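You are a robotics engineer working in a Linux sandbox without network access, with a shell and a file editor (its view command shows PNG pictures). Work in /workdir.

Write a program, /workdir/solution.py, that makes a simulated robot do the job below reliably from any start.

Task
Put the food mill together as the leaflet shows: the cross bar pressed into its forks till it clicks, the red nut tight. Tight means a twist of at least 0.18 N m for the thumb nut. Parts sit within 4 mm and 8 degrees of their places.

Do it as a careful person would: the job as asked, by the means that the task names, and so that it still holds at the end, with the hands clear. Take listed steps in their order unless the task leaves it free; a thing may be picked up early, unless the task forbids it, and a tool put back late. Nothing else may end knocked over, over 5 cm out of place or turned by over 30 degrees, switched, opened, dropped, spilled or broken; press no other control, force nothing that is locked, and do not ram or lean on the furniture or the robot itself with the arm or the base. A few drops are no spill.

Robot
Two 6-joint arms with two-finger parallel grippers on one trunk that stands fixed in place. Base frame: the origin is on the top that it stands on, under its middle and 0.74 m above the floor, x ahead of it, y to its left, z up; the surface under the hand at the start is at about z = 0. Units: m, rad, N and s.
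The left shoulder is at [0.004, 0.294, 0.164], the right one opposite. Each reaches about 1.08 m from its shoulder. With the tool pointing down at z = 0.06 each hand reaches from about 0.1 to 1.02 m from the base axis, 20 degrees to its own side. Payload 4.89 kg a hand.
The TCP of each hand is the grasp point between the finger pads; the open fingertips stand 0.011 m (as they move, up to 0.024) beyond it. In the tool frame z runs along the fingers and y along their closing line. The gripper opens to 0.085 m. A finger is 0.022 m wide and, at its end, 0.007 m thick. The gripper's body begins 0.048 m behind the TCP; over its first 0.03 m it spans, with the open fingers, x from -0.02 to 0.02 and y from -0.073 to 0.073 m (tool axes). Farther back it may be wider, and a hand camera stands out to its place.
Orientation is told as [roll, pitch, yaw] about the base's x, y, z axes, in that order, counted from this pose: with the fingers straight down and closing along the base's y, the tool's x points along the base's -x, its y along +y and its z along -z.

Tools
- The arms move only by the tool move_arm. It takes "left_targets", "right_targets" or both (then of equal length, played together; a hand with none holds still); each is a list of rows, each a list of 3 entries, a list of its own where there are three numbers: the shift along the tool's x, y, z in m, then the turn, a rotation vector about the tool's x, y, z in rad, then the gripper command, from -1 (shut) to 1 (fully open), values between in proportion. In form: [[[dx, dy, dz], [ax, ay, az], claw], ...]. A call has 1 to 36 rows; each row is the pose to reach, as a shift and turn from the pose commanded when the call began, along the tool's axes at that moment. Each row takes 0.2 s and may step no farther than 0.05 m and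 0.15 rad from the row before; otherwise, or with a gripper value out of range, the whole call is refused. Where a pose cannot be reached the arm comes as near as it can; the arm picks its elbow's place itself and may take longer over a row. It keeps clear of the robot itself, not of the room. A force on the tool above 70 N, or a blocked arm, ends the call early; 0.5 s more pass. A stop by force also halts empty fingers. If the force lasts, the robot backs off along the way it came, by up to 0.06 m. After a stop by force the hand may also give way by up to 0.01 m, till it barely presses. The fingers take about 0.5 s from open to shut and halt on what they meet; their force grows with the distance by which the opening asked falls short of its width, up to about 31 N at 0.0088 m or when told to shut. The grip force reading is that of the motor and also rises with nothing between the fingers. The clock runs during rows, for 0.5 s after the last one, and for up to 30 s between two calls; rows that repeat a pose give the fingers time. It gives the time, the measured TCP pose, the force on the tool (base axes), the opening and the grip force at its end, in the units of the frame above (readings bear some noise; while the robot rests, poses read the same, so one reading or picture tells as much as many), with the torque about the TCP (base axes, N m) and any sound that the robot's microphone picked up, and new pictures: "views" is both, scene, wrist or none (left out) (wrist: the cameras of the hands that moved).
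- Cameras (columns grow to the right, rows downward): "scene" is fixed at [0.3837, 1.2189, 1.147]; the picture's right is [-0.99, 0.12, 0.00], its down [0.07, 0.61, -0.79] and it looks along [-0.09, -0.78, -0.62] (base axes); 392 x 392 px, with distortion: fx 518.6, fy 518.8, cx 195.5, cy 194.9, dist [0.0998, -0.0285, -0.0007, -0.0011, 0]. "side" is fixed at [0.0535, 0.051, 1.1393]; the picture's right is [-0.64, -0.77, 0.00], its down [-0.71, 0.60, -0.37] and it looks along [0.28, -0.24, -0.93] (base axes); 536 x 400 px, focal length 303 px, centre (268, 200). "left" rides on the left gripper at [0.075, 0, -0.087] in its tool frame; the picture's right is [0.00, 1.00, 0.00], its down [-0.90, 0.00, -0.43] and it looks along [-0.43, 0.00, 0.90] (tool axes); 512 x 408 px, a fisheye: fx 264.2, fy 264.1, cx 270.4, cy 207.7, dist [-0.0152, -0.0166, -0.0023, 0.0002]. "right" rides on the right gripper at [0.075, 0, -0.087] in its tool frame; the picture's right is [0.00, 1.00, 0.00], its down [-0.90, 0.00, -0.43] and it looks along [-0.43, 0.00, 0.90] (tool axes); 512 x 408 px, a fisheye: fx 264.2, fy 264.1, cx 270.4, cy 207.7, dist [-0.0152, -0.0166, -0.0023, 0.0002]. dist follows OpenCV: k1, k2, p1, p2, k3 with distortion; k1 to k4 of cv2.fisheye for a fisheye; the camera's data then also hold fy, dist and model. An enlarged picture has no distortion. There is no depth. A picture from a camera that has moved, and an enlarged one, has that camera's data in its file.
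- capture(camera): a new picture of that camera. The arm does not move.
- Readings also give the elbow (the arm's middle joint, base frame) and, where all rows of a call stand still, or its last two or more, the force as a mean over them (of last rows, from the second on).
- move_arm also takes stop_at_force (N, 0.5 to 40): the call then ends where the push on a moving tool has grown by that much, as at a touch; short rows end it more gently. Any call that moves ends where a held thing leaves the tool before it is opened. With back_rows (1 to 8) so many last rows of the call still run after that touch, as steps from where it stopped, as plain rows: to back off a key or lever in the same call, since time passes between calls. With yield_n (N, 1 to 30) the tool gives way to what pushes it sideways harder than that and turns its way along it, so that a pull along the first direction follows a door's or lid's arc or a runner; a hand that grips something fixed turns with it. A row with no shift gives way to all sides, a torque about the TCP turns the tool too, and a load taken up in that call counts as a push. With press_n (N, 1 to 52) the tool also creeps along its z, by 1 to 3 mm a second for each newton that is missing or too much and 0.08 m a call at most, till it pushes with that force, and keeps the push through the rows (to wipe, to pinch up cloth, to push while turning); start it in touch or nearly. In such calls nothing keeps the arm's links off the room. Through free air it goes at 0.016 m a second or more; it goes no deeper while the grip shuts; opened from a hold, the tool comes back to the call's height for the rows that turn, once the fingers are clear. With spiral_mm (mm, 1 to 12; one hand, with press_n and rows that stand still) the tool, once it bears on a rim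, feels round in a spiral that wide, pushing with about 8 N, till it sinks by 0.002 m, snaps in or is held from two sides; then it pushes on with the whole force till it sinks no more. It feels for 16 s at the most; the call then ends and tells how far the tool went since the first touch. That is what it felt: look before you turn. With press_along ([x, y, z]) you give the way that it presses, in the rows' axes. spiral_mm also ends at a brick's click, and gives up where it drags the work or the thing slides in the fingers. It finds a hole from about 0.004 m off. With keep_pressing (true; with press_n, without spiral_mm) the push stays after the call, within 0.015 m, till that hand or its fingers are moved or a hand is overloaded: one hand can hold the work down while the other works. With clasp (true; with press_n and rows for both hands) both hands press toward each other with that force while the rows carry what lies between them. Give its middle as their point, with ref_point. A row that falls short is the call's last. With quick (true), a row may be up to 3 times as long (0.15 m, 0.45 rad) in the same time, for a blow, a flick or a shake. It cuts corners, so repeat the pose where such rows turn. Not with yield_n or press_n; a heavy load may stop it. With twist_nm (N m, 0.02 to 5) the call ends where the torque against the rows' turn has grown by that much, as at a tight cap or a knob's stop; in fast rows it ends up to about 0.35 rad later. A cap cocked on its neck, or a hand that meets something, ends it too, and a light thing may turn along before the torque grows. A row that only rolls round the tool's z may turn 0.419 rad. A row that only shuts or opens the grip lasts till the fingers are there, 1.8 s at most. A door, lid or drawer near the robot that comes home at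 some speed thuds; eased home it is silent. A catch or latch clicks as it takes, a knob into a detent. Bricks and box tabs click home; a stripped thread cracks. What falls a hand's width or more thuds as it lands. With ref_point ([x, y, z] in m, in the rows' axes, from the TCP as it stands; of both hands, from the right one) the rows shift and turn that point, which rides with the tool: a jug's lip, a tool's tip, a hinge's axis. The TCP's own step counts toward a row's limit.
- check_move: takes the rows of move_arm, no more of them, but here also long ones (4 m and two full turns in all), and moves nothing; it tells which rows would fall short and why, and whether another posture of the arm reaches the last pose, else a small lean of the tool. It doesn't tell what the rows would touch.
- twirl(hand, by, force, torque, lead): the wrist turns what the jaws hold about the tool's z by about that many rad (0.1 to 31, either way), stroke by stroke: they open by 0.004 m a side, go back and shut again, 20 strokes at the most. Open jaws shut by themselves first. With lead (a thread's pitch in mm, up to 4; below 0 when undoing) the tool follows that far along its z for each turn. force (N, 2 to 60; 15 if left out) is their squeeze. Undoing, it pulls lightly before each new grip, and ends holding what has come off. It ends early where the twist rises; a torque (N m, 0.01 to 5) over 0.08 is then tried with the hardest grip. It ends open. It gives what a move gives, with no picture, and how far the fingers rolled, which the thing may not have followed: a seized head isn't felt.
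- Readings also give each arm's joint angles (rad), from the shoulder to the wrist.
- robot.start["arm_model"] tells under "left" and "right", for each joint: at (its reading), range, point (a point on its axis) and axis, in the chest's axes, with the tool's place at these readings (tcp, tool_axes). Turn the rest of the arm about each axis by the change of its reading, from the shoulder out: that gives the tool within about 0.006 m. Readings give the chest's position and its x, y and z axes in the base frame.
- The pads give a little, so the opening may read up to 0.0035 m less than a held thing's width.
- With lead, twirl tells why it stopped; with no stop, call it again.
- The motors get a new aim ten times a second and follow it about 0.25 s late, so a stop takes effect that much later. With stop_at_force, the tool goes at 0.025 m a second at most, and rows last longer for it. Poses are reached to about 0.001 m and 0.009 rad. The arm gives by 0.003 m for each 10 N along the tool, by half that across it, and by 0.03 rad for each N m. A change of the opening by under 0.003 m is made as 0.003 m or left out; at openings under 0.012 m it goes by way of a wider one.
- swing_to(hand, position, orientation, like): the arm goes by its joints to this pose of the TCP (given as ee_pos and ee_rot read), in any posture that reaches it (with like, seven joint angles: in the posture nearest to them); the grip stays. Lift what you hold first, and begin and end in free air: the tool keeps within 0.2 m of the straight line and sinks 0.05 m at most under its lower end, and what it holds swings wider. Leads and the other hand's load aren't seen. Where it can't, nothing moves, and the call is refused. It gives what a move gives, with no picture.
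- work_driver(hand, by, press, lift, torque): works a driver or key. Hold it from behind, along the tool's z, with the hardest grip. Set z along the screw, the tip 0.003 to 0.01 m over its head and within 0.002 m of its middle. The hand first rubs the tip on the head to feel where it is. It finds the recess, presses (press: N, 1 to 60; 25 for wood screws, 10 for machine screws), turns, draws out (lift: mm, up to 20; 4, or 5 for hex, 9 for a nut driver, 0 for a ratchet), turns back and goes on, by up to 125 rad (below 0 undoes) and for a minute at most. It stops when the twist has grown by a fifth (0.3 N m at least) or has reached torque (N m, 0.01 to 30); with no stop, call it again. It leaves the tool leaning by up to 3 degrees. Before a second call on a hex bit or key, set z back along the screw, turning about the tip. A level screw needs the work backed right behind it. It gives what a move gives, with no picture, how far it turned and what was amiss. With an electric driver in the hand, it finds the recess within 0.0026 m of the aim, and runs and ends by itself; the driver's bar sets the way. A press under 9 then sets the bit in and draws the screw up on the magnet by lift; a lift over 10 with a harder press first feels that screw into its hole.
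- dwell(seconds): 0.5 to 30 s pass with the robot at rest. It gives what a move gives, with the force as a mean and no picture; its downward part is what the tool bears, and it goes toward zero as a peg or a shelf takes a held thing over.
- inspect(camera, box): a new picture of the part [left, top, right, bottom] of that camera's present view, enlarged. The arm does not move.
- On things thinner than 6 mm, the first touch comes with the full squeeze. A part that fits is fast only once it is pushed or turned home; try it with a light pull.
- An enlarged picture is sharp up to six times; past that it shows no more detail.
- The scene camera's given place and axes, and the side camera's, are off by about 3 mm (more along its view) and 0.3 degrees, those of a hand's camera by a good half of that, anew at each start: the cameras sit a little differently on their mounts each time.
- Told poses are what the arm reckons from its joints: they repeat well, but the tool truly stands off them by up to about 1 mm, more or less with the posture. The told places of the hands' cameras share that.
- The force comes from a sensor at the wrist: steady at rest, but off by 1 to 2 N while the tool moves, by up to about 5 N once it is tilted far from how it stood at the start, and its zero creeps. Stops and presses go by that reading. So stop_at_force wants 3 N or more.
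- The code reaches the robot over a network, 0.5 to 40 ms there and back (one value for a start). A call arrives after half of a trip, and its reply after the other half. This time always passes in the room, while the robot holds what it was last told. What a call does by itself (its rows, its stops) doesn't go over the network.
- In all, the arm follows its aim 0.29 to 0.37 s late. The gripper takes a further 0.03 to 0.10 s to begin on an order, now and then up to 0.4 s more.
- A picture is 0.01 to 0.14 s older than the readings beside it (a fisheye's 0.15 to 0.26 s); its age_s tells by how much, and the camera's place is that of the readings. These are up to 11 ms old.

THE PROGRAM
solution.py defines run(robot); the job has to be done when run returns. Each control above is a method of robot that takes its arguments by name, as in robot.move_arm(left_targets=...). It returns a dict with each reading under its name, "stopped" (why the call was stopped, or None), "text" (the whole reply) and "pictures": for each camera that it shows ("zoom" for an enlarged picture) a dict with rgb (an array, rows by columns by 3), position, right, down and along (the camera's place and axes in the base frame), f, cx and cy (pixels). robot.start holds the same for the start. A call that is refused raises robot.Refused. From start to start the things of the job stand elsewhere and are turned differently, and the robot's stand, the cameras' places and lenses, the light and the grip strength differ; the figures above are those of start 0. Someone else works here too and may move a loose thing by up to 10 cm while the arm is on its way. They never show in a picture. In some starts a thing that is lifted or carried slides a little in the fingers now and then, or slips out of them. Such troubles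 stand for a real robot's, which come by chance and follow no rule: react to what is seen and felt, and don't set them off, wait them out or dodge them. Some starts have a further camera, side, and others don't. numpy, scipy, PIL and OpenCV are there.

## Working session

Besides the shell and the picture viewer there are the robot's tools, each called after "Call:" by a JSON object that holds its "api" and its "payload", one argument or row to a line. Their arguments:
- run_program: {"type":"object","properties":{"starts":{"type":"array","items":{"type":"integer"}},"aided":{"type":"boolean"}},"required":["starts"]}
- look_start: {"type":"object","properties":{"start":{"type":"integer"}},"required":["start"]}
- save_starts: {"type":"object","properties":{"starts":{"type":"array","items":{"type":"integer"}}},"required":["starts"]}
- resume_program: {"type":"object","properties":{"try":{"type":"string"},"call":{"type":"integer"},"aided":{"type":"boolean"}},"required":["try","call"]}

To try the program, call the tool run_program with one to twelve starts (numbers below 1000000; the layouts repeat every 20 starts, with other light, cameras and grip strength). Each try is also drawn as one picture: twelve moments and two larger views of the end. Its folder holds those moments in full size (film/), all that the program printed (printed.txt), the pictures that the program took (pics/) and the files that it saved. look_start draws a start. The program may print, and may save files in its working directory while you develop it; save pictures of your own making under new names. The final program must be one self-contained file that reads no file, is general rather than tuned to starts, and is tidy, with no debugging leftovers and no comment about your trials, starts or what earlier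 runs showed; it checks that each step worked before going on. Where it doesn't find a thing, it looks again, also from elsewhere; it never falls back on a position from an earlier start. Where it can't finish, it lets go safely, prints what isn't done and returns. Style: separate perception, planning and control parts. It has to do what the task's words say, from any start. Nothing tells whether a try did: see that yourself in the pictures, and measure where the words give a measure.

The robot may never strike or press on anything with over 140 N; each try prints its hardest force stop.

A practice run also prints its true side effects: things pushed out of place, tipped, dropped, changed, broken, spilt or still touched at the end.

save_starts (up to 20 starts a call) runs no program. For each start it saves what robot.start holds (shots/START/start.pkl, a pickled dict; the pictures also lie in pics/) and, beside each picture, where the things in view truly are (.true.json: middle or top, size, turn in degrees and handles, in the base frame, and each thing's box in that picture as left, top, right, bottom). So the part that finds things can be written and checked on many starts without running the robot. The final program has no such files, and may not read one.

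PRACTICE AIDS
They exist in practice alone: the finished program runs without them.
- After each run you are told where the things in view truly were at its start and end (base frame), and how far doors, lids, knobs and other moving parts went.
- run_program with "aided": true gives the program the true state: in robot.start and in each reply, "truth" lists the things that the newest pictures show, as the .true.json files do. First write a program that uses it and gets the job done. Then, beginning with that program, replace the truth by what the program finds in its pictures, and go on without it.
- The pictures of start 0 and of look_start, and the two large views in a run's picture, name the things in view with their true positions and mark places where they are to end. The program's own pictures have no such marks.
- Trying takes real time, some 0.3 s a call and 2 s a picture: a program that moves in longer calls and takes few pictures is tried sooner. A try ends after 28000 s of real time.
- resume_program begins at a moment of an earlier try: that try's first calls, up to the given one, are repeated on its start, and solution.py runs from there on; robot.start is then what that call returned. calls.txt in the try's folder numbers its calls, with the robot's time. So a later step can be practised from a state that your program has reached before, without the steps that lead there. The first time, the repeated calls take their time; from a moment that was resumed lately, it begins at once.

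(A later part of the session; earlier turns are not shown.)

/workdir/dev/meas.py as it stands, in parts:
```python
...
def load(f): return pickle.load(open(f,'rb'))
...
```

View /workdir/pics/m.png

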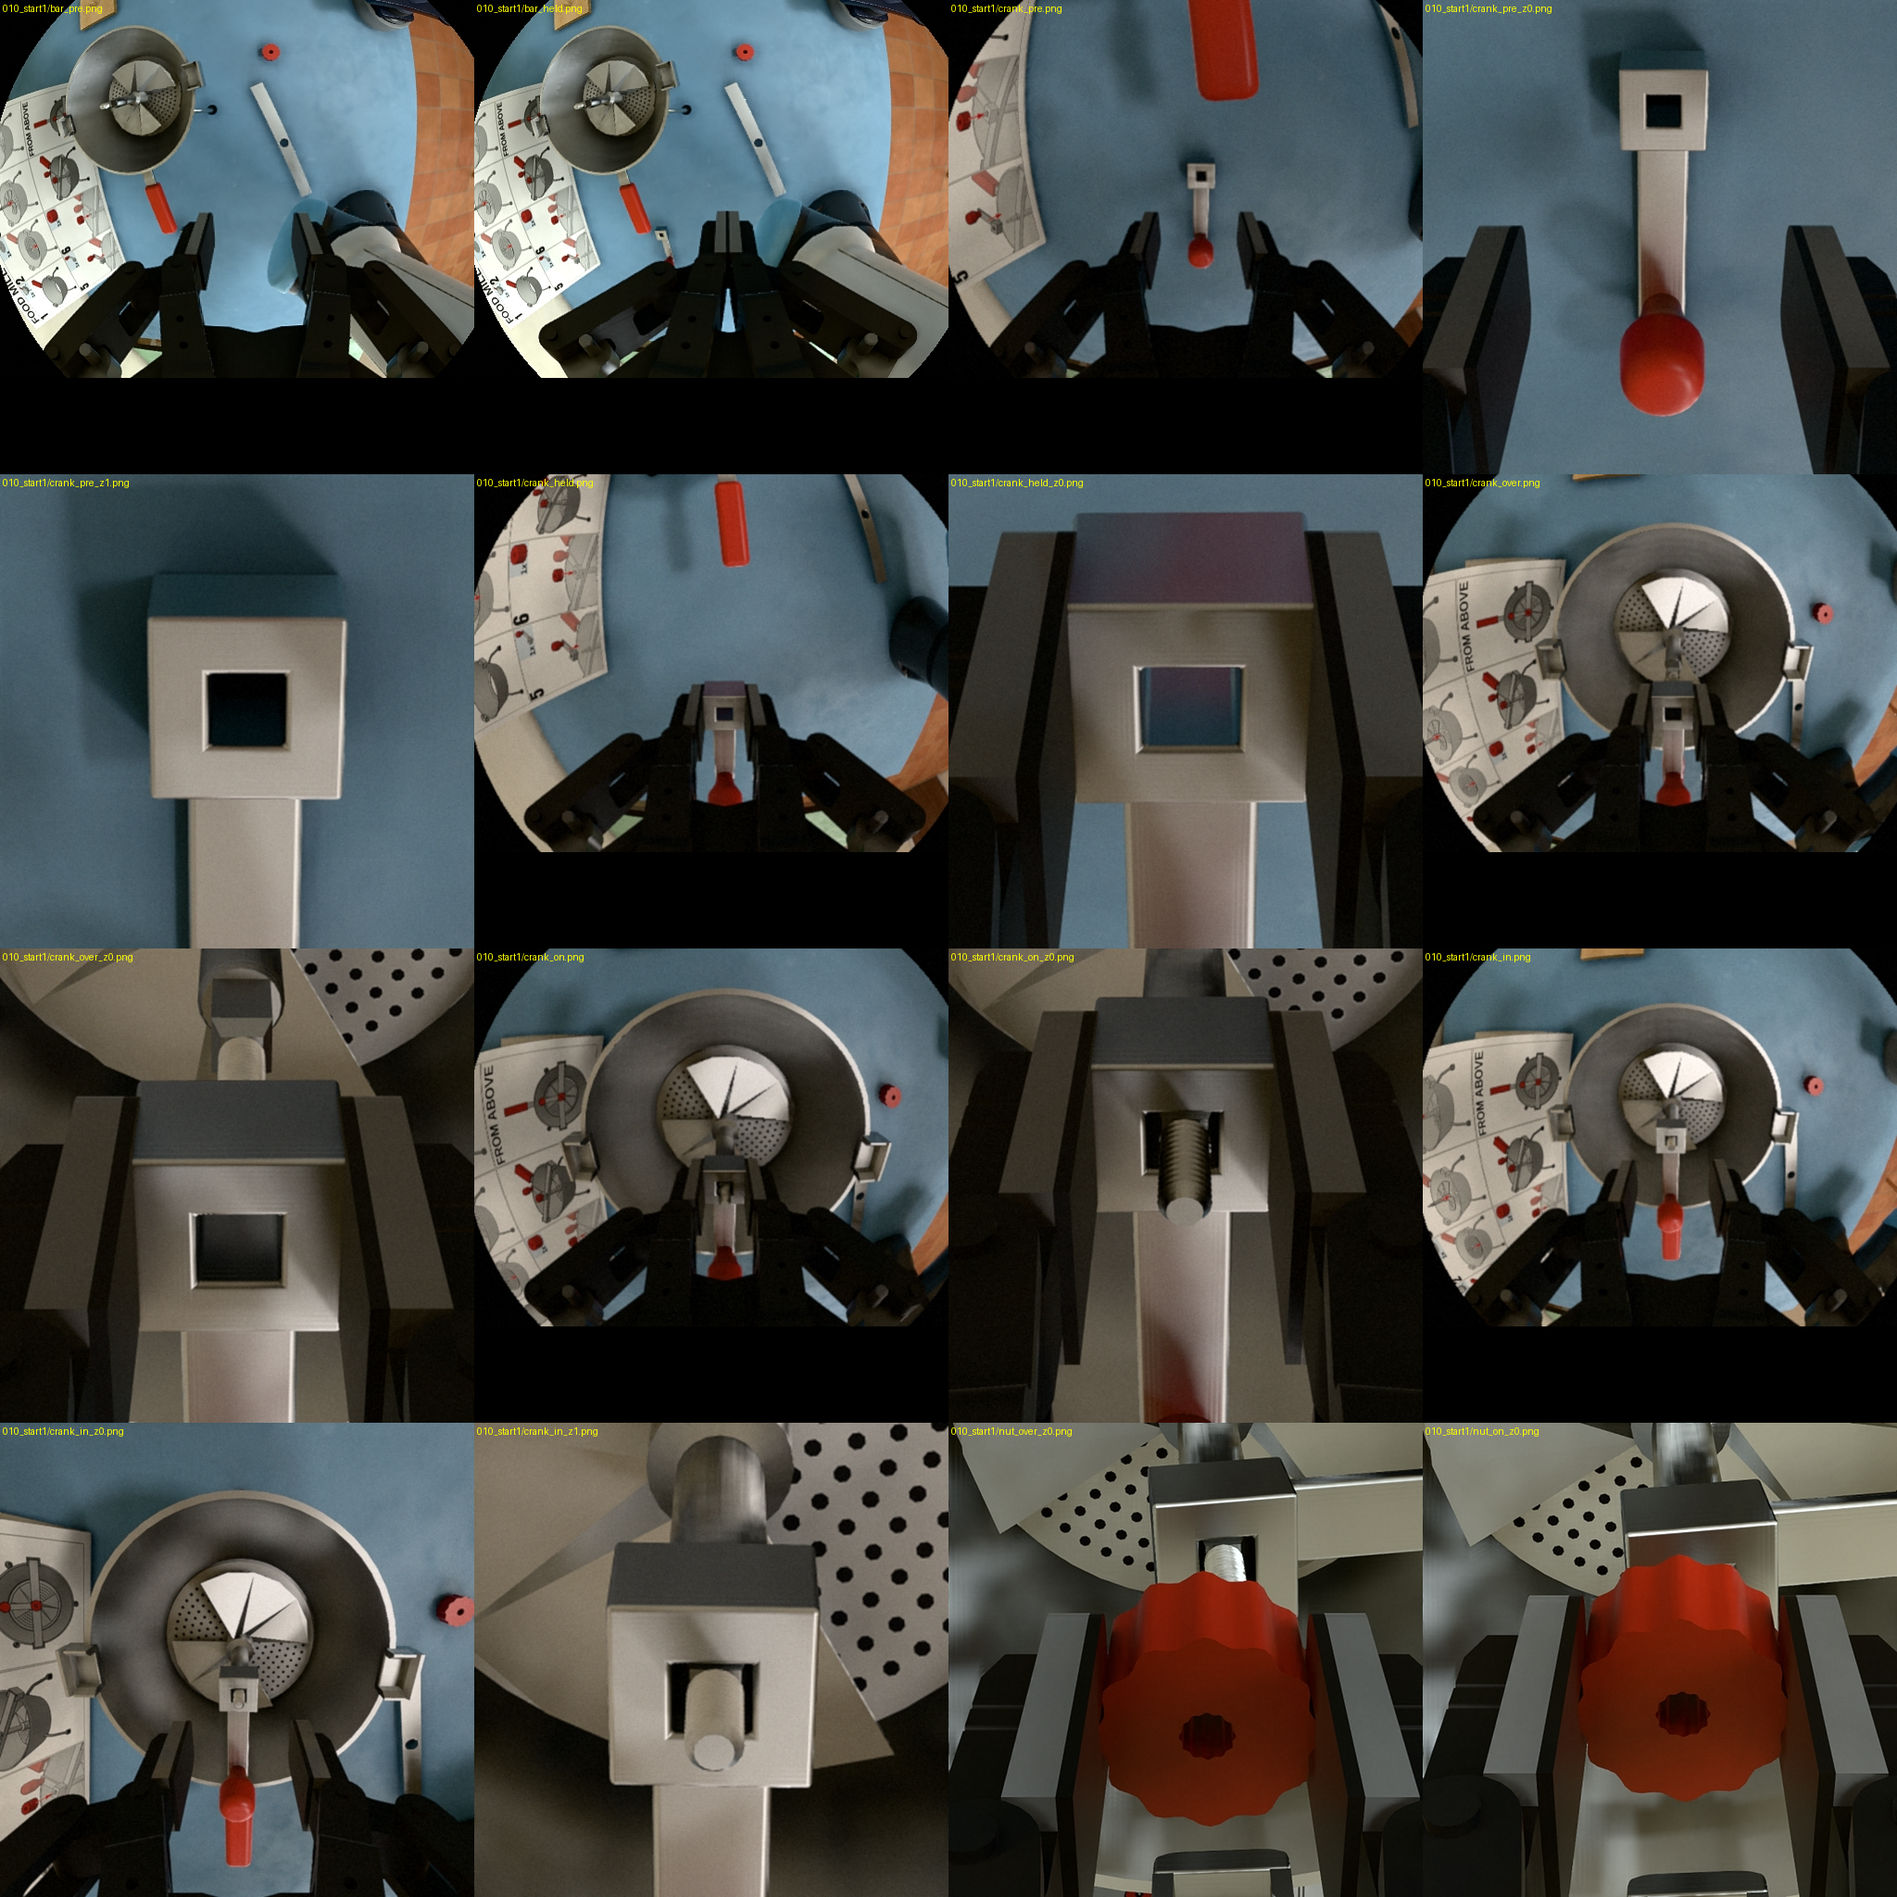

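```bash
cd /workdir; ls; ls dev runs; cat dev/base.py; cat solution.py | tail -80
```

```text
dev
pics
runs
shots
solution.py
start0
dev:
base.py
meas.py
mont.py
t1.py
t2.py
t3.py
t4.py
topviews.py

runs:
002_start0
003_start0
004_start0
005_start1
006_start1
007_start1
008_start1
009_start1
010_start1
import numpy as np, cv2, pickle
from scipy.spatial.transform import Rotation as Rot
R0=np.diag([-1.,1.,-1.])
def rpy2R(r): return Rot.from_euler('xyz',r).as_matrix()@R0
def R2rpy(R): return Rot.from_matrix(R@R0.T).as_euler('xyz')
class Arm:
    def __init__(s,robot,side):
        s.robot=robot; s.side=side; s.last=robot.start; s.claw=float(np.clip(robot.start[side+'_opening']/0.085*2-1,-1,1))
    @property
    def p(s): return np.array(s.last[s.side+'_ee_pos'])
    @property
    def R(s): return rpy2R(s.last[s.side+'_ee_rot'])
    def rows(s,rows,**kw):
        s.last=s.robot.move_arm(**{s.side+'_targets':rows},**kw); return s.last
    def go(s,p=None,R=None,claw=None,step=0.04,astep=0.14,hold=0,**kw):
        if claw is not None: s.claw=claw
        while True:
            p0,Rc=s.p,s.R
            d=Rc.T@(np.array(p if p is not None else p0)-p0); a=Rot.from_matrix(Rc.T@(R if R is not None else Rc)).as_rotvec()
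            n=int(max(1,np.ceil(np.linalg.norm(d)/step),np.ceil(np.linalg.norm(a)/astep)))
            m=min(n,36-hold)
            rows=[[list(map(float,d*(i+1)/n)),list(map(float,a*(i+1)/n)),s.claw] for i in range(m)]
            rows+= [rows[-1]]*hold
            r=s.rows(rows,**kw)
            if m==n or r['stopped']: return r
def save(name,pic):
    cv2.imwrite(name+'.png',pic['rgb'][...,::-1]); pickle.dump(pic,open(name+'.pkl','wb'))
def project(pic,P):
    P=np.atleast_2d(P)-pic['position']
    x,y,z=P@pic['right'],P@pic['down'],P@pic['along']
    if pic.get('model')=='fisheye':
        r=np.hypot(x,y); t=np.arctan2(r,z); k=pic['dist']
        td=t*(1+k[0]*t**2+k[1]*t**4+k[2]*t**6+k[3]*t**8); s=td/np.maximum(r,1e-12); u,v=x*s,y*s
    else:
        u,v=x/z,y/z
        if pic.get('model')=='radial':
            k=pic['dist']; r2=u*u+v*v; f=1+k[0]*r2+k[1]*r2**2+k[4]*r2**3
            u,v=u*f+2*k[2]*u*v+k[3]*(r2+2*u*u), v*f+k[2]*(r2+2*v*v)+2*k[3]*u*v
    return np.stack([pic['cx']+pic['f']*u,pic['cy']+pic.get('fy',pic['f'])*v],-1)
def zoom(robot,cam,pic,P,half):
    c=project(pic,P)[0]; d=np.linalg.norm(np.array(P)-pic['position']); h=half/d*pic['f']
    H,W=pic['rgb'].shape[:2]
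    box=[int(max(0,c[0]-h)),int(max(0,c[1]-h)),int(min(W,c[0]+h)),int(min(H,c[1]+h))]
    return robot.inspect(camera=cam,box=box)
def look_pose(target,dist,az,el):
    """tool pose so that the camera looks at target from dist, heading az, looking down by el."""
    pitch=-(np.radians(90-25.54)-el)
    R=rpy2R([0,pitch,az]); along=R@np.array([-0.431,0,0.902])
    cam=np.array(target)-dist*along
    return cam-R@np.array([0.075,0,-0.087]),R
def goto(A,p,rpy,claw=None,**kw):
    """straight line, Euler angles interpolated, yaw kept inside the wrist's range"""
    if claw is not None: A.claw=claw
    q=A.last[A.side+'_joint angles']; e0=np.array(A.last[A.side+'_ee_rot'])
    y0=q[6]-q[0] if A.side=='left' else q[0]-q[6]
    e0[2]+=2*np.pi*np.round((y0-e0[2])/(2*np.pi))
    e1=np.array(rpy,float); p0=A.p; p=np.array(p,float)
    n=int(max(1,np.ceil(np.linalg.norm(p-p0)/0.045),np.ceil(np.linalg.norm(e1-e0)/0.14)))
    pts=[(p0+(p-p0)*i/n,rpy2R(e0+(e1-e0)*i/n)) for i in range(1,n+1)]
    pts+=[pts[-1]]*2
    while pts:
        ch,pts=pts[:20],pts[20:]
        pc,Rc=A.p,A.R
        rows=[[list(map(float,Rc.T@(a-pc))),list(map(float,Rot.from_matrix(Rc.T@b).as_rotvec())),A.claw] for a,b in ch]
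        r=A.rows(rows,**(kw if not pts else {}))
        if r['stopped']: print('STOP',r['text']); break
    return r
def short(A):
    r=A.last; s=A.side
    extra=[l for l in r['text'].split('\n') if not l.startswith(('left_','right_','chest','time','left joints','right joints','stopped in'))]
    return 't%.1f p=%s rot=%s F=%s T=%s open=%s gf=%s stop=%s %s'%(r['time'],r[s+'_ee_pos'],r[s+'_ee_rot'],r[s+'_ft_force'],r[s+'_ft_torque'],r[s+'_opening'],r[s+'_gripper_force'],(r['stopped'] or '')[:80],extra)
def grip(A,w,n=3):
    A.claw=float(np.clip(w/0.0425-1,-1,1)); return A.rows([[[0,0,0],[0,0,0],A.claw]]*n)
def push(A,dz,n,**kw):
    return A.rows([[[0,0,dz*(i+1)/n],[0,0,0],A.claw] for i in range(n)],**kw)
def shot(A,name,zs=(),wide=True):
    robot=A.robot
    r=robot.capture(camera=A.side); pic=r['pictures'][A.side]
    pic['tcp']=A.p; pic['R']=A.R; pic['truth']=r.get('truth'); save(name,pic)
    for i,(Q,h) in enumerate(zs):
        try:
            z=zoom(robot,A.side,pic,Q,h)['pictures']['zoom']; z['tcp']=A.p; z['R']=A.R; z['opening']=A.last[A.side+'_opening']; save(name+'_z%d'%i,z)
        except robot.Refused as x: print(x)
    return pic
def tr(A,name):
    for t in A.last.get('truth',[]):
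        if t['name']==name: return t['centre'],t['yaw'],t['tilt'],t['foot_top_z']
def zoom(robot,cam,pic,P,half):
    c=project(pic,P)[0]; d=np.linalg.norm(np.array(P)-pic['position']); h=half/d*pic['f']
    H,W=pic['rgb'].shape[:2]
    box=[int(max(0,c[0]-h)),int(max(0,c[1]-h)),int(min(W,c[0]+h)),int(min(H,c[1]+h))]
    return robot.inspect(camera=cam,box=box)
def look_pose(target,dist,az,el):
    """tool pose so that the camera looks at target from dist, heading az, looking down by el."""
    pitch=-(np.radians(90-25.54)-el)
    R=rpy2R([0,pitch,az]); along=R@np.array([-0.431,0,0.902])
    cam=np.array(target)-dist*along
    return cam-R@np.array([0.075,0,-0.087]),R
def goto(A,p,rpy,claw=None,**kw):
    """straight line, Euler angles interpolated, yaw kept inside the wrist's range"""
    if claw is not None: A.claw=claw
    q=A.last[A.side+'_joint angles']; e0=np.array(A.last[A.side+'_ee_rot'])
    y0=q[6]-q[0] if A.side=='left' else q[0]-q[6]
    e0[2]+=2*np.pi*np.round((y0-e0[2])/(2*np.pi))
    e1=np.array(rpy,float); p0=A.p; p=np.array(p,float)
    n=int(max(1,np.ceil(np.linalg.norm(p-p0)/0.045),np.ceil(np.linalg.norm(e1-e0)/0.14)))
    pts=[(p0+(p-p0)*i/n,rpy2R(e0+(e1-e0)*i/n)) for i in range(1,n+1)]
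    pts+=[pts[-1]]*2
    while pts:
        ch,pts=pts[:20],pts[20:]
        pc,Rc=A.p,A.R
        rows=[[list(map(float,Rc.T@(a-pc))),list(map(float,Rot.from_matrix(Rc.T@b).as_rotvec())),A.claw] for a,b in ch]
        r=A.rows(rows,**(kw if not pts else {}))
        if r['stopped']: print('STOP',r['text']); break
    return r
def short(A):
    r=A.last; s=A.side
    extra=[l for l in r['text'].split('\n') if not l.startswith(('left_','right_','chest','time','left joints','right joints','stopped in'))]
    return 't%.1f p=%s rot=%s F=%s T=%s open=%s gf=%s stop=%s %s'%(r['time'],r[s+'_ee_pos'],r[s+'_ee_rot'],r[s+'_ft_force'],r[s+'_ft_torque'],r[s+'_opening'],r[s+'_gripper_force'],(r['stopped'] or '')[:80],extra)
def grip(A,w,n=3):
    A.claw=float(np.clip(w/0.0425-1,-1,1)); return A.rows([[[0,0,0],[0,0,0],A.claw]]*n)
def push(A,dz,n,**kw):
    return A.rows([[[0,0,dz*(i+1)/n],[0,0,0],A.claw] for i in range(n)],**kw)
def shot(A,name,zs=(),wide=True):
    robot=A.robot
    r=robot.capture(camera=A.side); pic=r['pictures'][A.side]
    pic['tcp']=A.p; pic['R']=A.R; pic['truth']=r.get('truth'); save(name,pic)
    for i,(Q,h) in enumerate(zs):
        try:
            z=zoom(robot,A.side,pic,Q,h)['pictures']['zoom']; z['tcp']=A.p; z['R']=A.R; z['opening']=A.last[A.side+'_opening']; save(name+'_z%d'%i,z)
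        except robot.Refused as x: print(x)
    return pic
def tr(A,name):
    for t in A.last.get('truth',[]):
        if t['name']==name: return t['centre'],t['yaw'],t['tilt'],t['foot_top_z']
def run(robot):
    np.set_printoptions(precision=4,suppress=True,linewidth=200)
    L=Arm(robot,'left'); R=Arm(robot,'right'); rad=np.radians
    c=np.array([0.3995,0.1157])
    goto(L,[0.36,0.62,0.36],[0,0,0]); 
    goto(R,[*c,0.3],[0,0,0])
    d=[0.202,0.234]; y=rad(107)
    goto(R,[*d,0.3],[0,0,y]); goto(R,[*d,0.12],[0,0,y],claw=0); d=tr(R,'cross bar')[0][:2]; shot(R,'bar_pre',[([*d,0.01],0.11),([*d,0.01],0.02)])
    goto(R,[*d,0.026],[0,0,y]); grip(R,0); print('bar',short(R))
    goto(R,[*d,0.22],[0,0,y]); shot(R,'bar_held',[([*d,0.2],0.02)]); print(short(R),tr(R,'cross bar'))
    goto(R,[*c,0.22],[0,0,rad(3)]); goto(R,[*c,0.195],[0,0,rad(3)]); shot(R,'bar_over')
    push(R,0.06,30,stop_at_force=5); print(short(R),tr(R,'cross bar')); shot(R,'bar_on')
    for f in (10,20,30,40,50):
        push(R,0,8,press_n=f); print(f,short(R),tr(R,'cross bar'))
        if 'click' in R.last['text']: break
    grip(R,0.04); goto(R,[*c,0.22],[0,0,rad(3)]); shot(R,'bar_in',[([*c,0.12],0.11),([*c,0.14],0.025)]); print(tr(R,'cross bar'),tr(R,'paddle'),tr(R,'food mill bowl'))
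    goto(R,[*c,0.3],[0,0,0]); goto(R,[0.38,-0.3,0.36],[0,0,0])
    # crank
    cr,yaw,_,_=tr(R,'mill crank') or ([0.406,0.417],-3,0,0); a=rad(yaw); d=np.array(cr[:2])-0.036*np.array([-np.sin(a),np.cos(a)]); y=a+np.pi/2
    goto(L,[*d,0.25],[0,0,y]); goto(L,[*d,0.11],[0,0,y],claw=0); shot(L,'crank_pre',[([*cr[:2],0.01],0.06),([*d,0.014],0.02)]); print(tr(L,'mill crank'))
    goto(L,[*d,0.027],[0,0,y]); grip(L,0); print('crank',short(L))
    goto(L,[*d,0.23],[0,0,y]); shot(L,'crank_held',[([*d,0.215],0.02)]); print(short(L),tr(L,'mill crank'))
    y=rad(3+90); goto(L,[*c,0.23],[0,0,y]); goto(L,[*c,0.195],[0,0,y]); shot(L,'crank_over',[([*c,0.17],0.025)])
    push(L,0.05,25,stop_at_force=5); print(short(L),tr(L,'mill crank')); shot(L,'crank_on',[([*c,0.15],0.025)])
    grip(L,0.04); goto(L,[*c,0.22],[0,0,y]); shot(L,'crank_in',[([*c,0.12],0.11),([*c,0.14],0.025)]); print(tr(L,'cross bar'),tr(L,'paddle'),tr(L,'mill crank'))
    goto(L,[*c,0.3],[0,0,y]); goto(L,[0.36,0.62,0.36],[0,0,0])
    d=[0.203,0.087]
    goto(R,[*d,0.3],[0,0,rad(90)]); goto(R,[*d,0.11],[0,0,rad(90)],claw=0.1); d=tr(R,'thumb nut')[0][:2]; shot(R,'nut_pre',[([*d,0.01],0.025)])
    goto(R,[*d,0.027],[0,0,rad(90)]); grip(R,0); print('nut',short(R))
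    goto(R,[*d,0.23],[0,0,rad(90)]); shot(R,'nut_held',[([*d,0.215],0.025)]); print(short(R),tr(R,'thumb nut'))
    goto(R,[*c,0.23],[0,0,0]); goto(R,[*c,0.2],[0,0,0]); shot(R,'nut_over',[([*c,0.17],0.03)])
    push(R,0.03,15,stop_at_force=4); print(short(R),tr(R,'thumb nut')); shot(R,'nut_on',[([*c,0.16],0.03)])
```

```bash
cd /workdir; cat dev/meas.py; cat dev/t2.py; cat dev/mont.py
```

```text
import sys; sys.path.insert(0,'/workdir/dev')
from base import *
from scipy.optimize import least_squares
np.set_printoptions(precision=4,suppress=True,linewidth=200)
def load(f): return pickle.load(open(f,'rb'))
def adj(pic,m):
    """m: camera-frame shift (3) and turn (3)"""
    C=np.stack([pic['right'],pic['down'],pic['along']],1); U,_,V=np.linalg.svd(C); C=U@V
    q=dict(pic); q['position']=pic['position']+C@m[:3]; C=C@Rot.from_rotvec(m[3:]).as_matrix()
    q['right'],q['down'],q['along']=C.T; return q
def feat(pic,s=1.0):
    im=np.sqrt(pic['rgb'].astype(np.float32)/255); return cv2.GaussianBlur(im,(0,0),s)
def find(pic,P,T,w):
    uv=project(pic,P); t=project(pic,P+1e-4*T)-uv; t/=np.linalg.norm(t,axis=1,keepdims=True)+1e-12; n=np.stack([-t[:,1],t[:,0]],1)
    s=np.arange(-w-1,w+1.01,0.5); F=pic.setdefault('F',feat(pic)); acc=0
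    for k in (-2,-1,0,1,2):
        g=(uv[:,None]+s[None,:,None]*n[:,None]+k*t[:,None]).astype(np.float32)
        acc=acc+cv2.remap(F,g[...,0],g[...,1],cv2.INTER_LINEAR,borderMode=cv2.BORDER_REPLICATE)/5
    d=np.linalg.norm(acc[:,2:]-acc[:,:-2],axis=2); s=s[1:-1]
    i=np.clip((d*np.exp(-0.5*(s/w)**2)).argmax(1),1,len(s)-2); r=np.arange(len(P))
    a,b,c=d[r,i-1],d[r,i],d[r,i+1]; off=s[i]+0.5*np.clip(0.5*(a-c)/np.minimum(a-2*b+c,-1e-9),-1,1)
    H,W=F.shape[:2]
    ok=(b>0.012)&(b>=a)&(b>=c)&(uv[:,0]>3)&(uv[:,0]<W-4)&(uv[:,1]>3)&(uv[:,1]<H-4)
    return uv+off[:,None]*n,n,ok
def circle(c,r,n=90):
    a=np.linspace(0,2*np.pi,n,endpoint=False)+0.01; return np.array(c)+r*np.stack([np.cos(a),np.sin(a),0*a],1),np.stack([-np.sin(a),np.cos(a),0*a],1)
def seg(a,b,n=8):
    a,b=np.array(a,float),np.array(b,float); s=(np.arange(n)+1)/(n+1); return a+s[:,None]*(b-a),np.tile((b-a)/np.linalg.norm(b-a),(n,1))
def cat(*e): return np.vstack([x[0] for x in e]),np.vstack([x[1] for x in e])
def place(e,p,yaw):
    R=Rot.from_euler('z',yaw).as_matrix(); return e[0]@R.T+p,e[1]@R.T
def fit(x0,build,ws=(12,8,5,3,2,2),prior=None,verbose=True):
    """build(x)-> list of (pic,P,T)"""
    x=np.array(x0,float)
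    for w in ws:
        obs=[find(*b,w) for b in build(x)]
        def res(y):
            r=[(((project(b[0],b[1])-o[0])*o[1]).sum(1))[o[2]] for b,o in zip(build(y),obs)]
            if prior is not None: r.append(prior(y))
            return np.concatenate(r)
        s=least_squares(res,x,loss='cauchy',f_scale=max(0.5,w/4),x_scale=1e-3,diff_step=None); x=s.x
    if verbose:
        print('mad px',[round(float(np.median(np.abs((((project(b[0],b[1])-o[0])*o[1]).sum(1))[o[2]]))),2) for b,o in zip(build(x),obs)])
    return x
def show(bs,out='/workdir/pics/m.png',n=4,k=1):
    ims=[]
    for pic,P,T in bs:
        im=cv2.resize(pic['rgb'],None,fx=k,fy=k,interpolation=cv2.INTER_CUBIC)
        for u in (project(pic,P)+0.5)*k-0.5:
            if np.abs(u).max()<5000: cv2.circle(im,(int(round(u[0]*16)),int(round(u[1]*16))),14,(255,0,255),-1,cv2.LINE_AA,4)
        ims.append(cv2.copyMakeBorder(im,0,512*k-im.shape[0],0,0,0))
    while len(ims)%n: ims.append(ims[0]*0)
    cv2.imwrite(out,np.vstack([np.hstack(ims[i:i+n]) for i in range(0,len(ims),n)])[...,::-1])
def ray(pic,uv):
    uv=np.atleast_2d(uv); d=((uv[:,0]-pic['cx'])/pic['f'])[:,None]*pic['right']+((uv[:,1]-pic['cy'])/pic['f'])[:,None]*pic['down']+pic['along']; return d
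def onplane(pic,uv,z):
    d=ray(pic,uv); return pic['position']+d*((z-pic['position'][2])/d[:,2])[:,None]
def tri(obs):
    A=0;b=0
    for pic,uv in obs:
        d=ray(pic,uv)[0]; d/=np.linalg.norm(d); M=np.eye(3)-np.outer(d,d); A=A+M; b=b+M@pic['position']
    return np.linalg.solve(A,b)
from meas import *
D='/workdir/runs/005_start1/'
for side in ('left','right'):
    z0=[load(D+f'{side}{k}_z0.pkl') for k in range(6)]; z1=[load(D+f'{side}{k}_z1.pkl') for k in (4,5)]+[load(D+f'{side}{k}.pkl') for k in range(4)]
    for p in z0+z1: p['F']=feat(p)
    # bootstrap: per-view ledge circle
    for p in z0:
        x=fit([0.3995,0.114,0.05],lambda x:[(p,*cat(circle([x[0],x[1],x[2]],0.05),circle([x[0],x[1],x[2]],0.0628)))],ws=(20,12,8,4,2),verbose=False); print(x)
    def build(x):
        m=x[:6]; c=x[6:8]; out=[]
        for p in z0: out.append((adj(p,m),*cat(circle([*c,x[8]],x[9]),circle([*c,x[8]],x[10]))))
        for p in z1: out.append((adj(p,m),*cat(circle([*c,x[11]],x[12]),circle([*c,x[11]],x[13]))))
        return out
    x=fit([0]*6+[0.3995,0.114,0.05,0.05,0.0628,0.112,0.0945,0.098],build,ws=(10,6,4,3,2,2),prior=lambda y:np.r_[y[:3]/0.002,y[3:6]/0.003]*3)
    print(side,x[:6]*1e3,x[6:]*1e3)
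    show(build(x))
import sys
from PIL import Image, ImageDraw
out=sys.argv[1]; n=int(sys.argv[2]); fs=sys.argv[3:]
S=512
W=Image.new('RGB',(S*n,S*((len(fs)+n-1)//n)))
for i,f in enumerate(fs):
    im=Image.open(f).convert('RGB'); im.thumbnail((S,S)); ImageDraw.Draw(im).text((3,3),'/'.join(f.split('/')[-2:]),fill=(255,255,0)); W.paste(im,(S*(i%n),S*(i//n)))
W.save(out)
```

```bash
cd /workdir; python dev/mont.py pics/m.png 4 shots/0/pics/000_{scene,side,left,right}.png shots/2/pics/000_{scene,side,left,right}.png 2>&1 | tail -1; ls shots/2/pics; python - <<'E'
import json,glob
for s in range(20):
    T={}
    for f in glob.glob(f'/workdir/shots/{s}/pics/*.true.json'):
        d=json.load(open(f))
        d=d if isinstance(d,list) else d.get('things',d)
        for t in d: T[t['name']]=t
    print(s,' | '.join('%s %.3f %.3f %.3f y%d'%(k[:9],*T[k]['centre'],T[k].get('yaw',0)) for k in sorted(T)))
E
```

```text
000_left.json
000_left.png
000_left.true.json
000_right.json
000_right.png
000_right.true.json
000_scene.json
000_scene.png
000_scene.true.json
000_side.json
000_side.png
000_side.true.json
0 cross bar 0.172 0.007 0.005 y89 | food mill 0.364 -0.022 0.064 y-3 | leaflet 0.628 -0.069 0.133 y-100 | mill cran 0.349 0.205 0.020 y-127 | paddle 0.359 -0.376 0.056 y4 | sieve dis 0.112 -0.265 0.014 y-116 | thumb nut 0.172 -0.458 0.008 y-19
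1 cross bar 0.202 0.234 0.005 y-73 | food mill 0.397 0.160 0.064 y3 | leaflet 0.656 0.236 0.133 y-98 | mill cran 0.406 0.417 0.020 y-3 | paddle 0.331 -0.266 0.056 y23 | paddle st 0.485 -0.100 0.016 y-90 | sieve dis 0.258 -0.101 0.014 y-100 | thumb nut 0.203 0.087 0.008 y47
2 cross bar 0.263 0.170 0.005 y-82 | food mill 0.302 -0.134 0.064 y-92 | leaflet 0.662 -0.090 0.133 y-92 | mill cran 0.405 0.082 0.020 y-112 | paddle 0.466 -0.465 0.056 y-1 | sieve dis 0.199 -0.406 0.014 y-103 | thumb nut 0.509 -0.210 0.008 y-68
3 cross bar 0.397 0.316 0.005 y176 | food mill 0.336 0.085 0.064 y-12 | leaflet 0.604 0.044 0.133 y-86 | mill cran 0.148 0.099 0.020 y9 | paddle 0.376 -0.294 0.056 y5 | paddle st 0.319 -0.213 0.016 y-98 | sieve dis 0.080 -0.188 0.014 y29 | thumb nut 0.242 -0.449 0.008 y-68
4 cross bar 0.266 0.355 0.005 y143 | food mill 0.424 0.041 0.064 y-11 | leaflet 0.701 0.075 0.133 y-84 | mill cran 0.257 0.123 0.020 y174 | paddle 0.315 -0.330 0.056 y1 | paddle st 0.485 -0.200 0.016 y-90 | sieve dis 0.469 -0.352 0.014 y-116 | thumb nut 0.259 -0.040 0.008 y-91
5 cross bar 0.102 0.053 0.005 y-94 | food mill 0.369 0.075 0.064 y-124 | leaflet 0.674 0.020 0.133 y-90 | mill cran 0.428 0.373 0.020 y156 | paddle 0.427 -0.338 0.056 y3 | paddle st 0.435 -0.200 0.016 y-90 | sieve dis 0.205 -0.225 0.014 y20 | thumb nut 0.325 -0.200 0.008 y-96
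6 cross bar 0.103 0.136 0.005 y104 | food mill 0.328 0.164 0.064 y3 | leaflet 0.574 0.020 0.133 y-90 | mill cran 0.268 -0.085 0.020 y-145 | paddle 0.358 -0.323 0.056 y-29 | paddle st 0.325 -0.227 0.016 y-84 | sieve dis 0.130 -0.239 0.014 y120 | thumb nut 0.081 -0.105 0.008 y-95
7 cross bar 0.300 0.364 0.005 y178 | food mill 0.250 0.126 0.064 y-92 | leaflet 0.670 0.098 0.133 y-87 | mill cran 0.522 0.310 0.020 y177 | paddle 0.471 -0.288 0.056 y55 | paddle st 0.485 -0.150 0.016 y-90 | sieve dis 0.313 -0.118 0.014 y101 | thumb nut 0.214 -0.252 0.008 y23
8 cross bar 0.152 0.114 0.005 y65 | food mill 0.370 0.036 0.064 y16 | leaflet 0.653 0.010 0.133 y-92 | mill cran 0.368 0.266 0.020 y90 | paddle 0.491 -0.333 0.056 y-35 | paddle st 0.455 -0.258 0.016 y-87 | sieve dis 0.085 -0.152 0.014 y52 | thumb nut 0.227 -0.359 0.008 y-157
9 cross bar 0.160 0.114 0.005 y-59 | food mill 0.433 -0.154 0.064 y-4 | leaflet 0.679 -0.258 0.133 y-90 | mill cran 0.229 -0.170 0.020 y-27 | paddle 0.455 -0.543 0.056 y-82 | sieve dis 0.190 -0.533 0.014 y-18 | thumb nut 0.441 -0.593 0.008 y149
10 cross bar 0.261 0.199 0.005 y-4 | food mill 0.403 -0.084 0.064 y138 | mill cran 0.465 0.174 0.020 y-84 | paddle 0.455 -0.518 0.056 y-107 | sieve dis 0.270 -0.439 0.014 y-115 | thumb nut 0.385 -0.335 0.008 y-4
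11 cross bar 0.167 0.086 0.005 y-134 | food mill 0.418 0.163 0.064 y-12 | leaflet 0.692 0.133 0.133 y-86 | mill cran 0.240 0.381 0.020 y107 | paddle 0.458 -0.250 0.056 y-15 | paddle st 0.435 -0.152 0.016 y-103 | sieve dis 0.251 -0.245 0.014 y8 | thumb nut 0.365 -0.057 0.008 y-83
12 cross bar 0.185 0.147 0.005 y-105 | food mill 0.425 0.180 0.064 y-168 | leaflet 0.688 0.089 0.133 y-87 | mill cran 0.233 0.371 0.020 y-33 | paddle 0.356 -0.270 0.056 y49 | paddle st 0.485 -0.100 0.016 y-90 | sieve dis 0.246 -0.094 0.014 y-75 | thumb nut 0.525 -0.260 0.008 y133
13 cross bar 0.166 0.167 0.005 y-148 | food mill 0.428 0.001 0.064 y-12 | leaflet 0.695 -0.056 0.133 y-91 | mill cran 0.581 0.278 0.020 y-10 | paddle 0.496 -0.389 0.056 y-42 | paddle st 0.485 -0.250 0.016 y-90 | sieve dis 0.285 -0.335 0.014 y-65 | thumb nut 0.237 -0.114 0.008 y89
14 cross bar 0.097 0.267 0.005 y28 | food mill 0.310 0.013 0.064 y-13 | leaflet 0.599 -0.055 0.133 y-90 | mill cran 0.457 0.309 0.020 y102 | paddle 0.421 -0.240 0.070 y0 | paddle st 0.397 -0.230 0.016 y-68 | sieve dis 0.239 -0.311 0.014 y-148 | thumb nut 0.411 -0.443 0.008 y-154
15 cross bar 0.134 0.223 0.005 y-15 | food mill 0.346 -0.118 0.064 y-6 | leaflet 0.602 -0.177 0.133 y-93 | mill cran 0.125 0.084 0.020 y-171 | paddle 0.391 -0.471 0.056 y-48 | sieve dis 0.097 -0.281 0.014 y175 | thumb nut 0.262 -0.385 0.008 y130
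16 cross bar 0.107 -0.014 0.005 y-110 | food mill 0.376 -0.078 0.064 y2 | mill cran 0.365 0.157 0.020 y142 | paddle 0.467 -0.431 0.056 y-83 | paddle st 0.485 -0.300 0.016 y-90 | sieve dis 0.215 -0.369 0.014 y-169 | thumb nut 0.337 -0.440 0.008 y-3
17 cross bar 0.317 0.209 0.005 y117 | food mill 0.432 -0.140 0.064 y1 | leaflet 0.688 -0.075 0.133 y-93 | mill cran 0.094 -0.162 0.020 y134 | paddle 0.555 -0.504 0.056 y111 | sieve dis 0.196 -0.350 0.014 y103 | thumb nut 0.439 -0.566 0.008 y-154
18 cross bar 0.278 0.235 0.005 y0 | food mill 0.251 0.094 0.064 y89 | leaflet 0.585 0.161 0.133 y-80 | mill cran 0.237 0.348 0.020 y-158 | paddle 0.457 -0.197 0.056 y176 | paddle st 0.407 -0.134 0.016 y-75 | sieve dis 0.091 -0.153 0.014 y125 | thumb nut 0.235 -0.131 0.008 y-31
19 cross bar 0.307 0.217 0.005 y102 | food mill 0.399 -0.078 0.064 y-4 | leaflet 0.667 -0.100 0.133 y-88 | mill cran 0.193 -0.080 0.020 y80 | paddle 0.562 -0.394 0.058 y102 | paddle st 0.483 -0.342 0.016 y-85 | sieve dis 0.327 -0.412 0.014 y-151 | thumb nut 0.492 -0.520 0.008 y54
```

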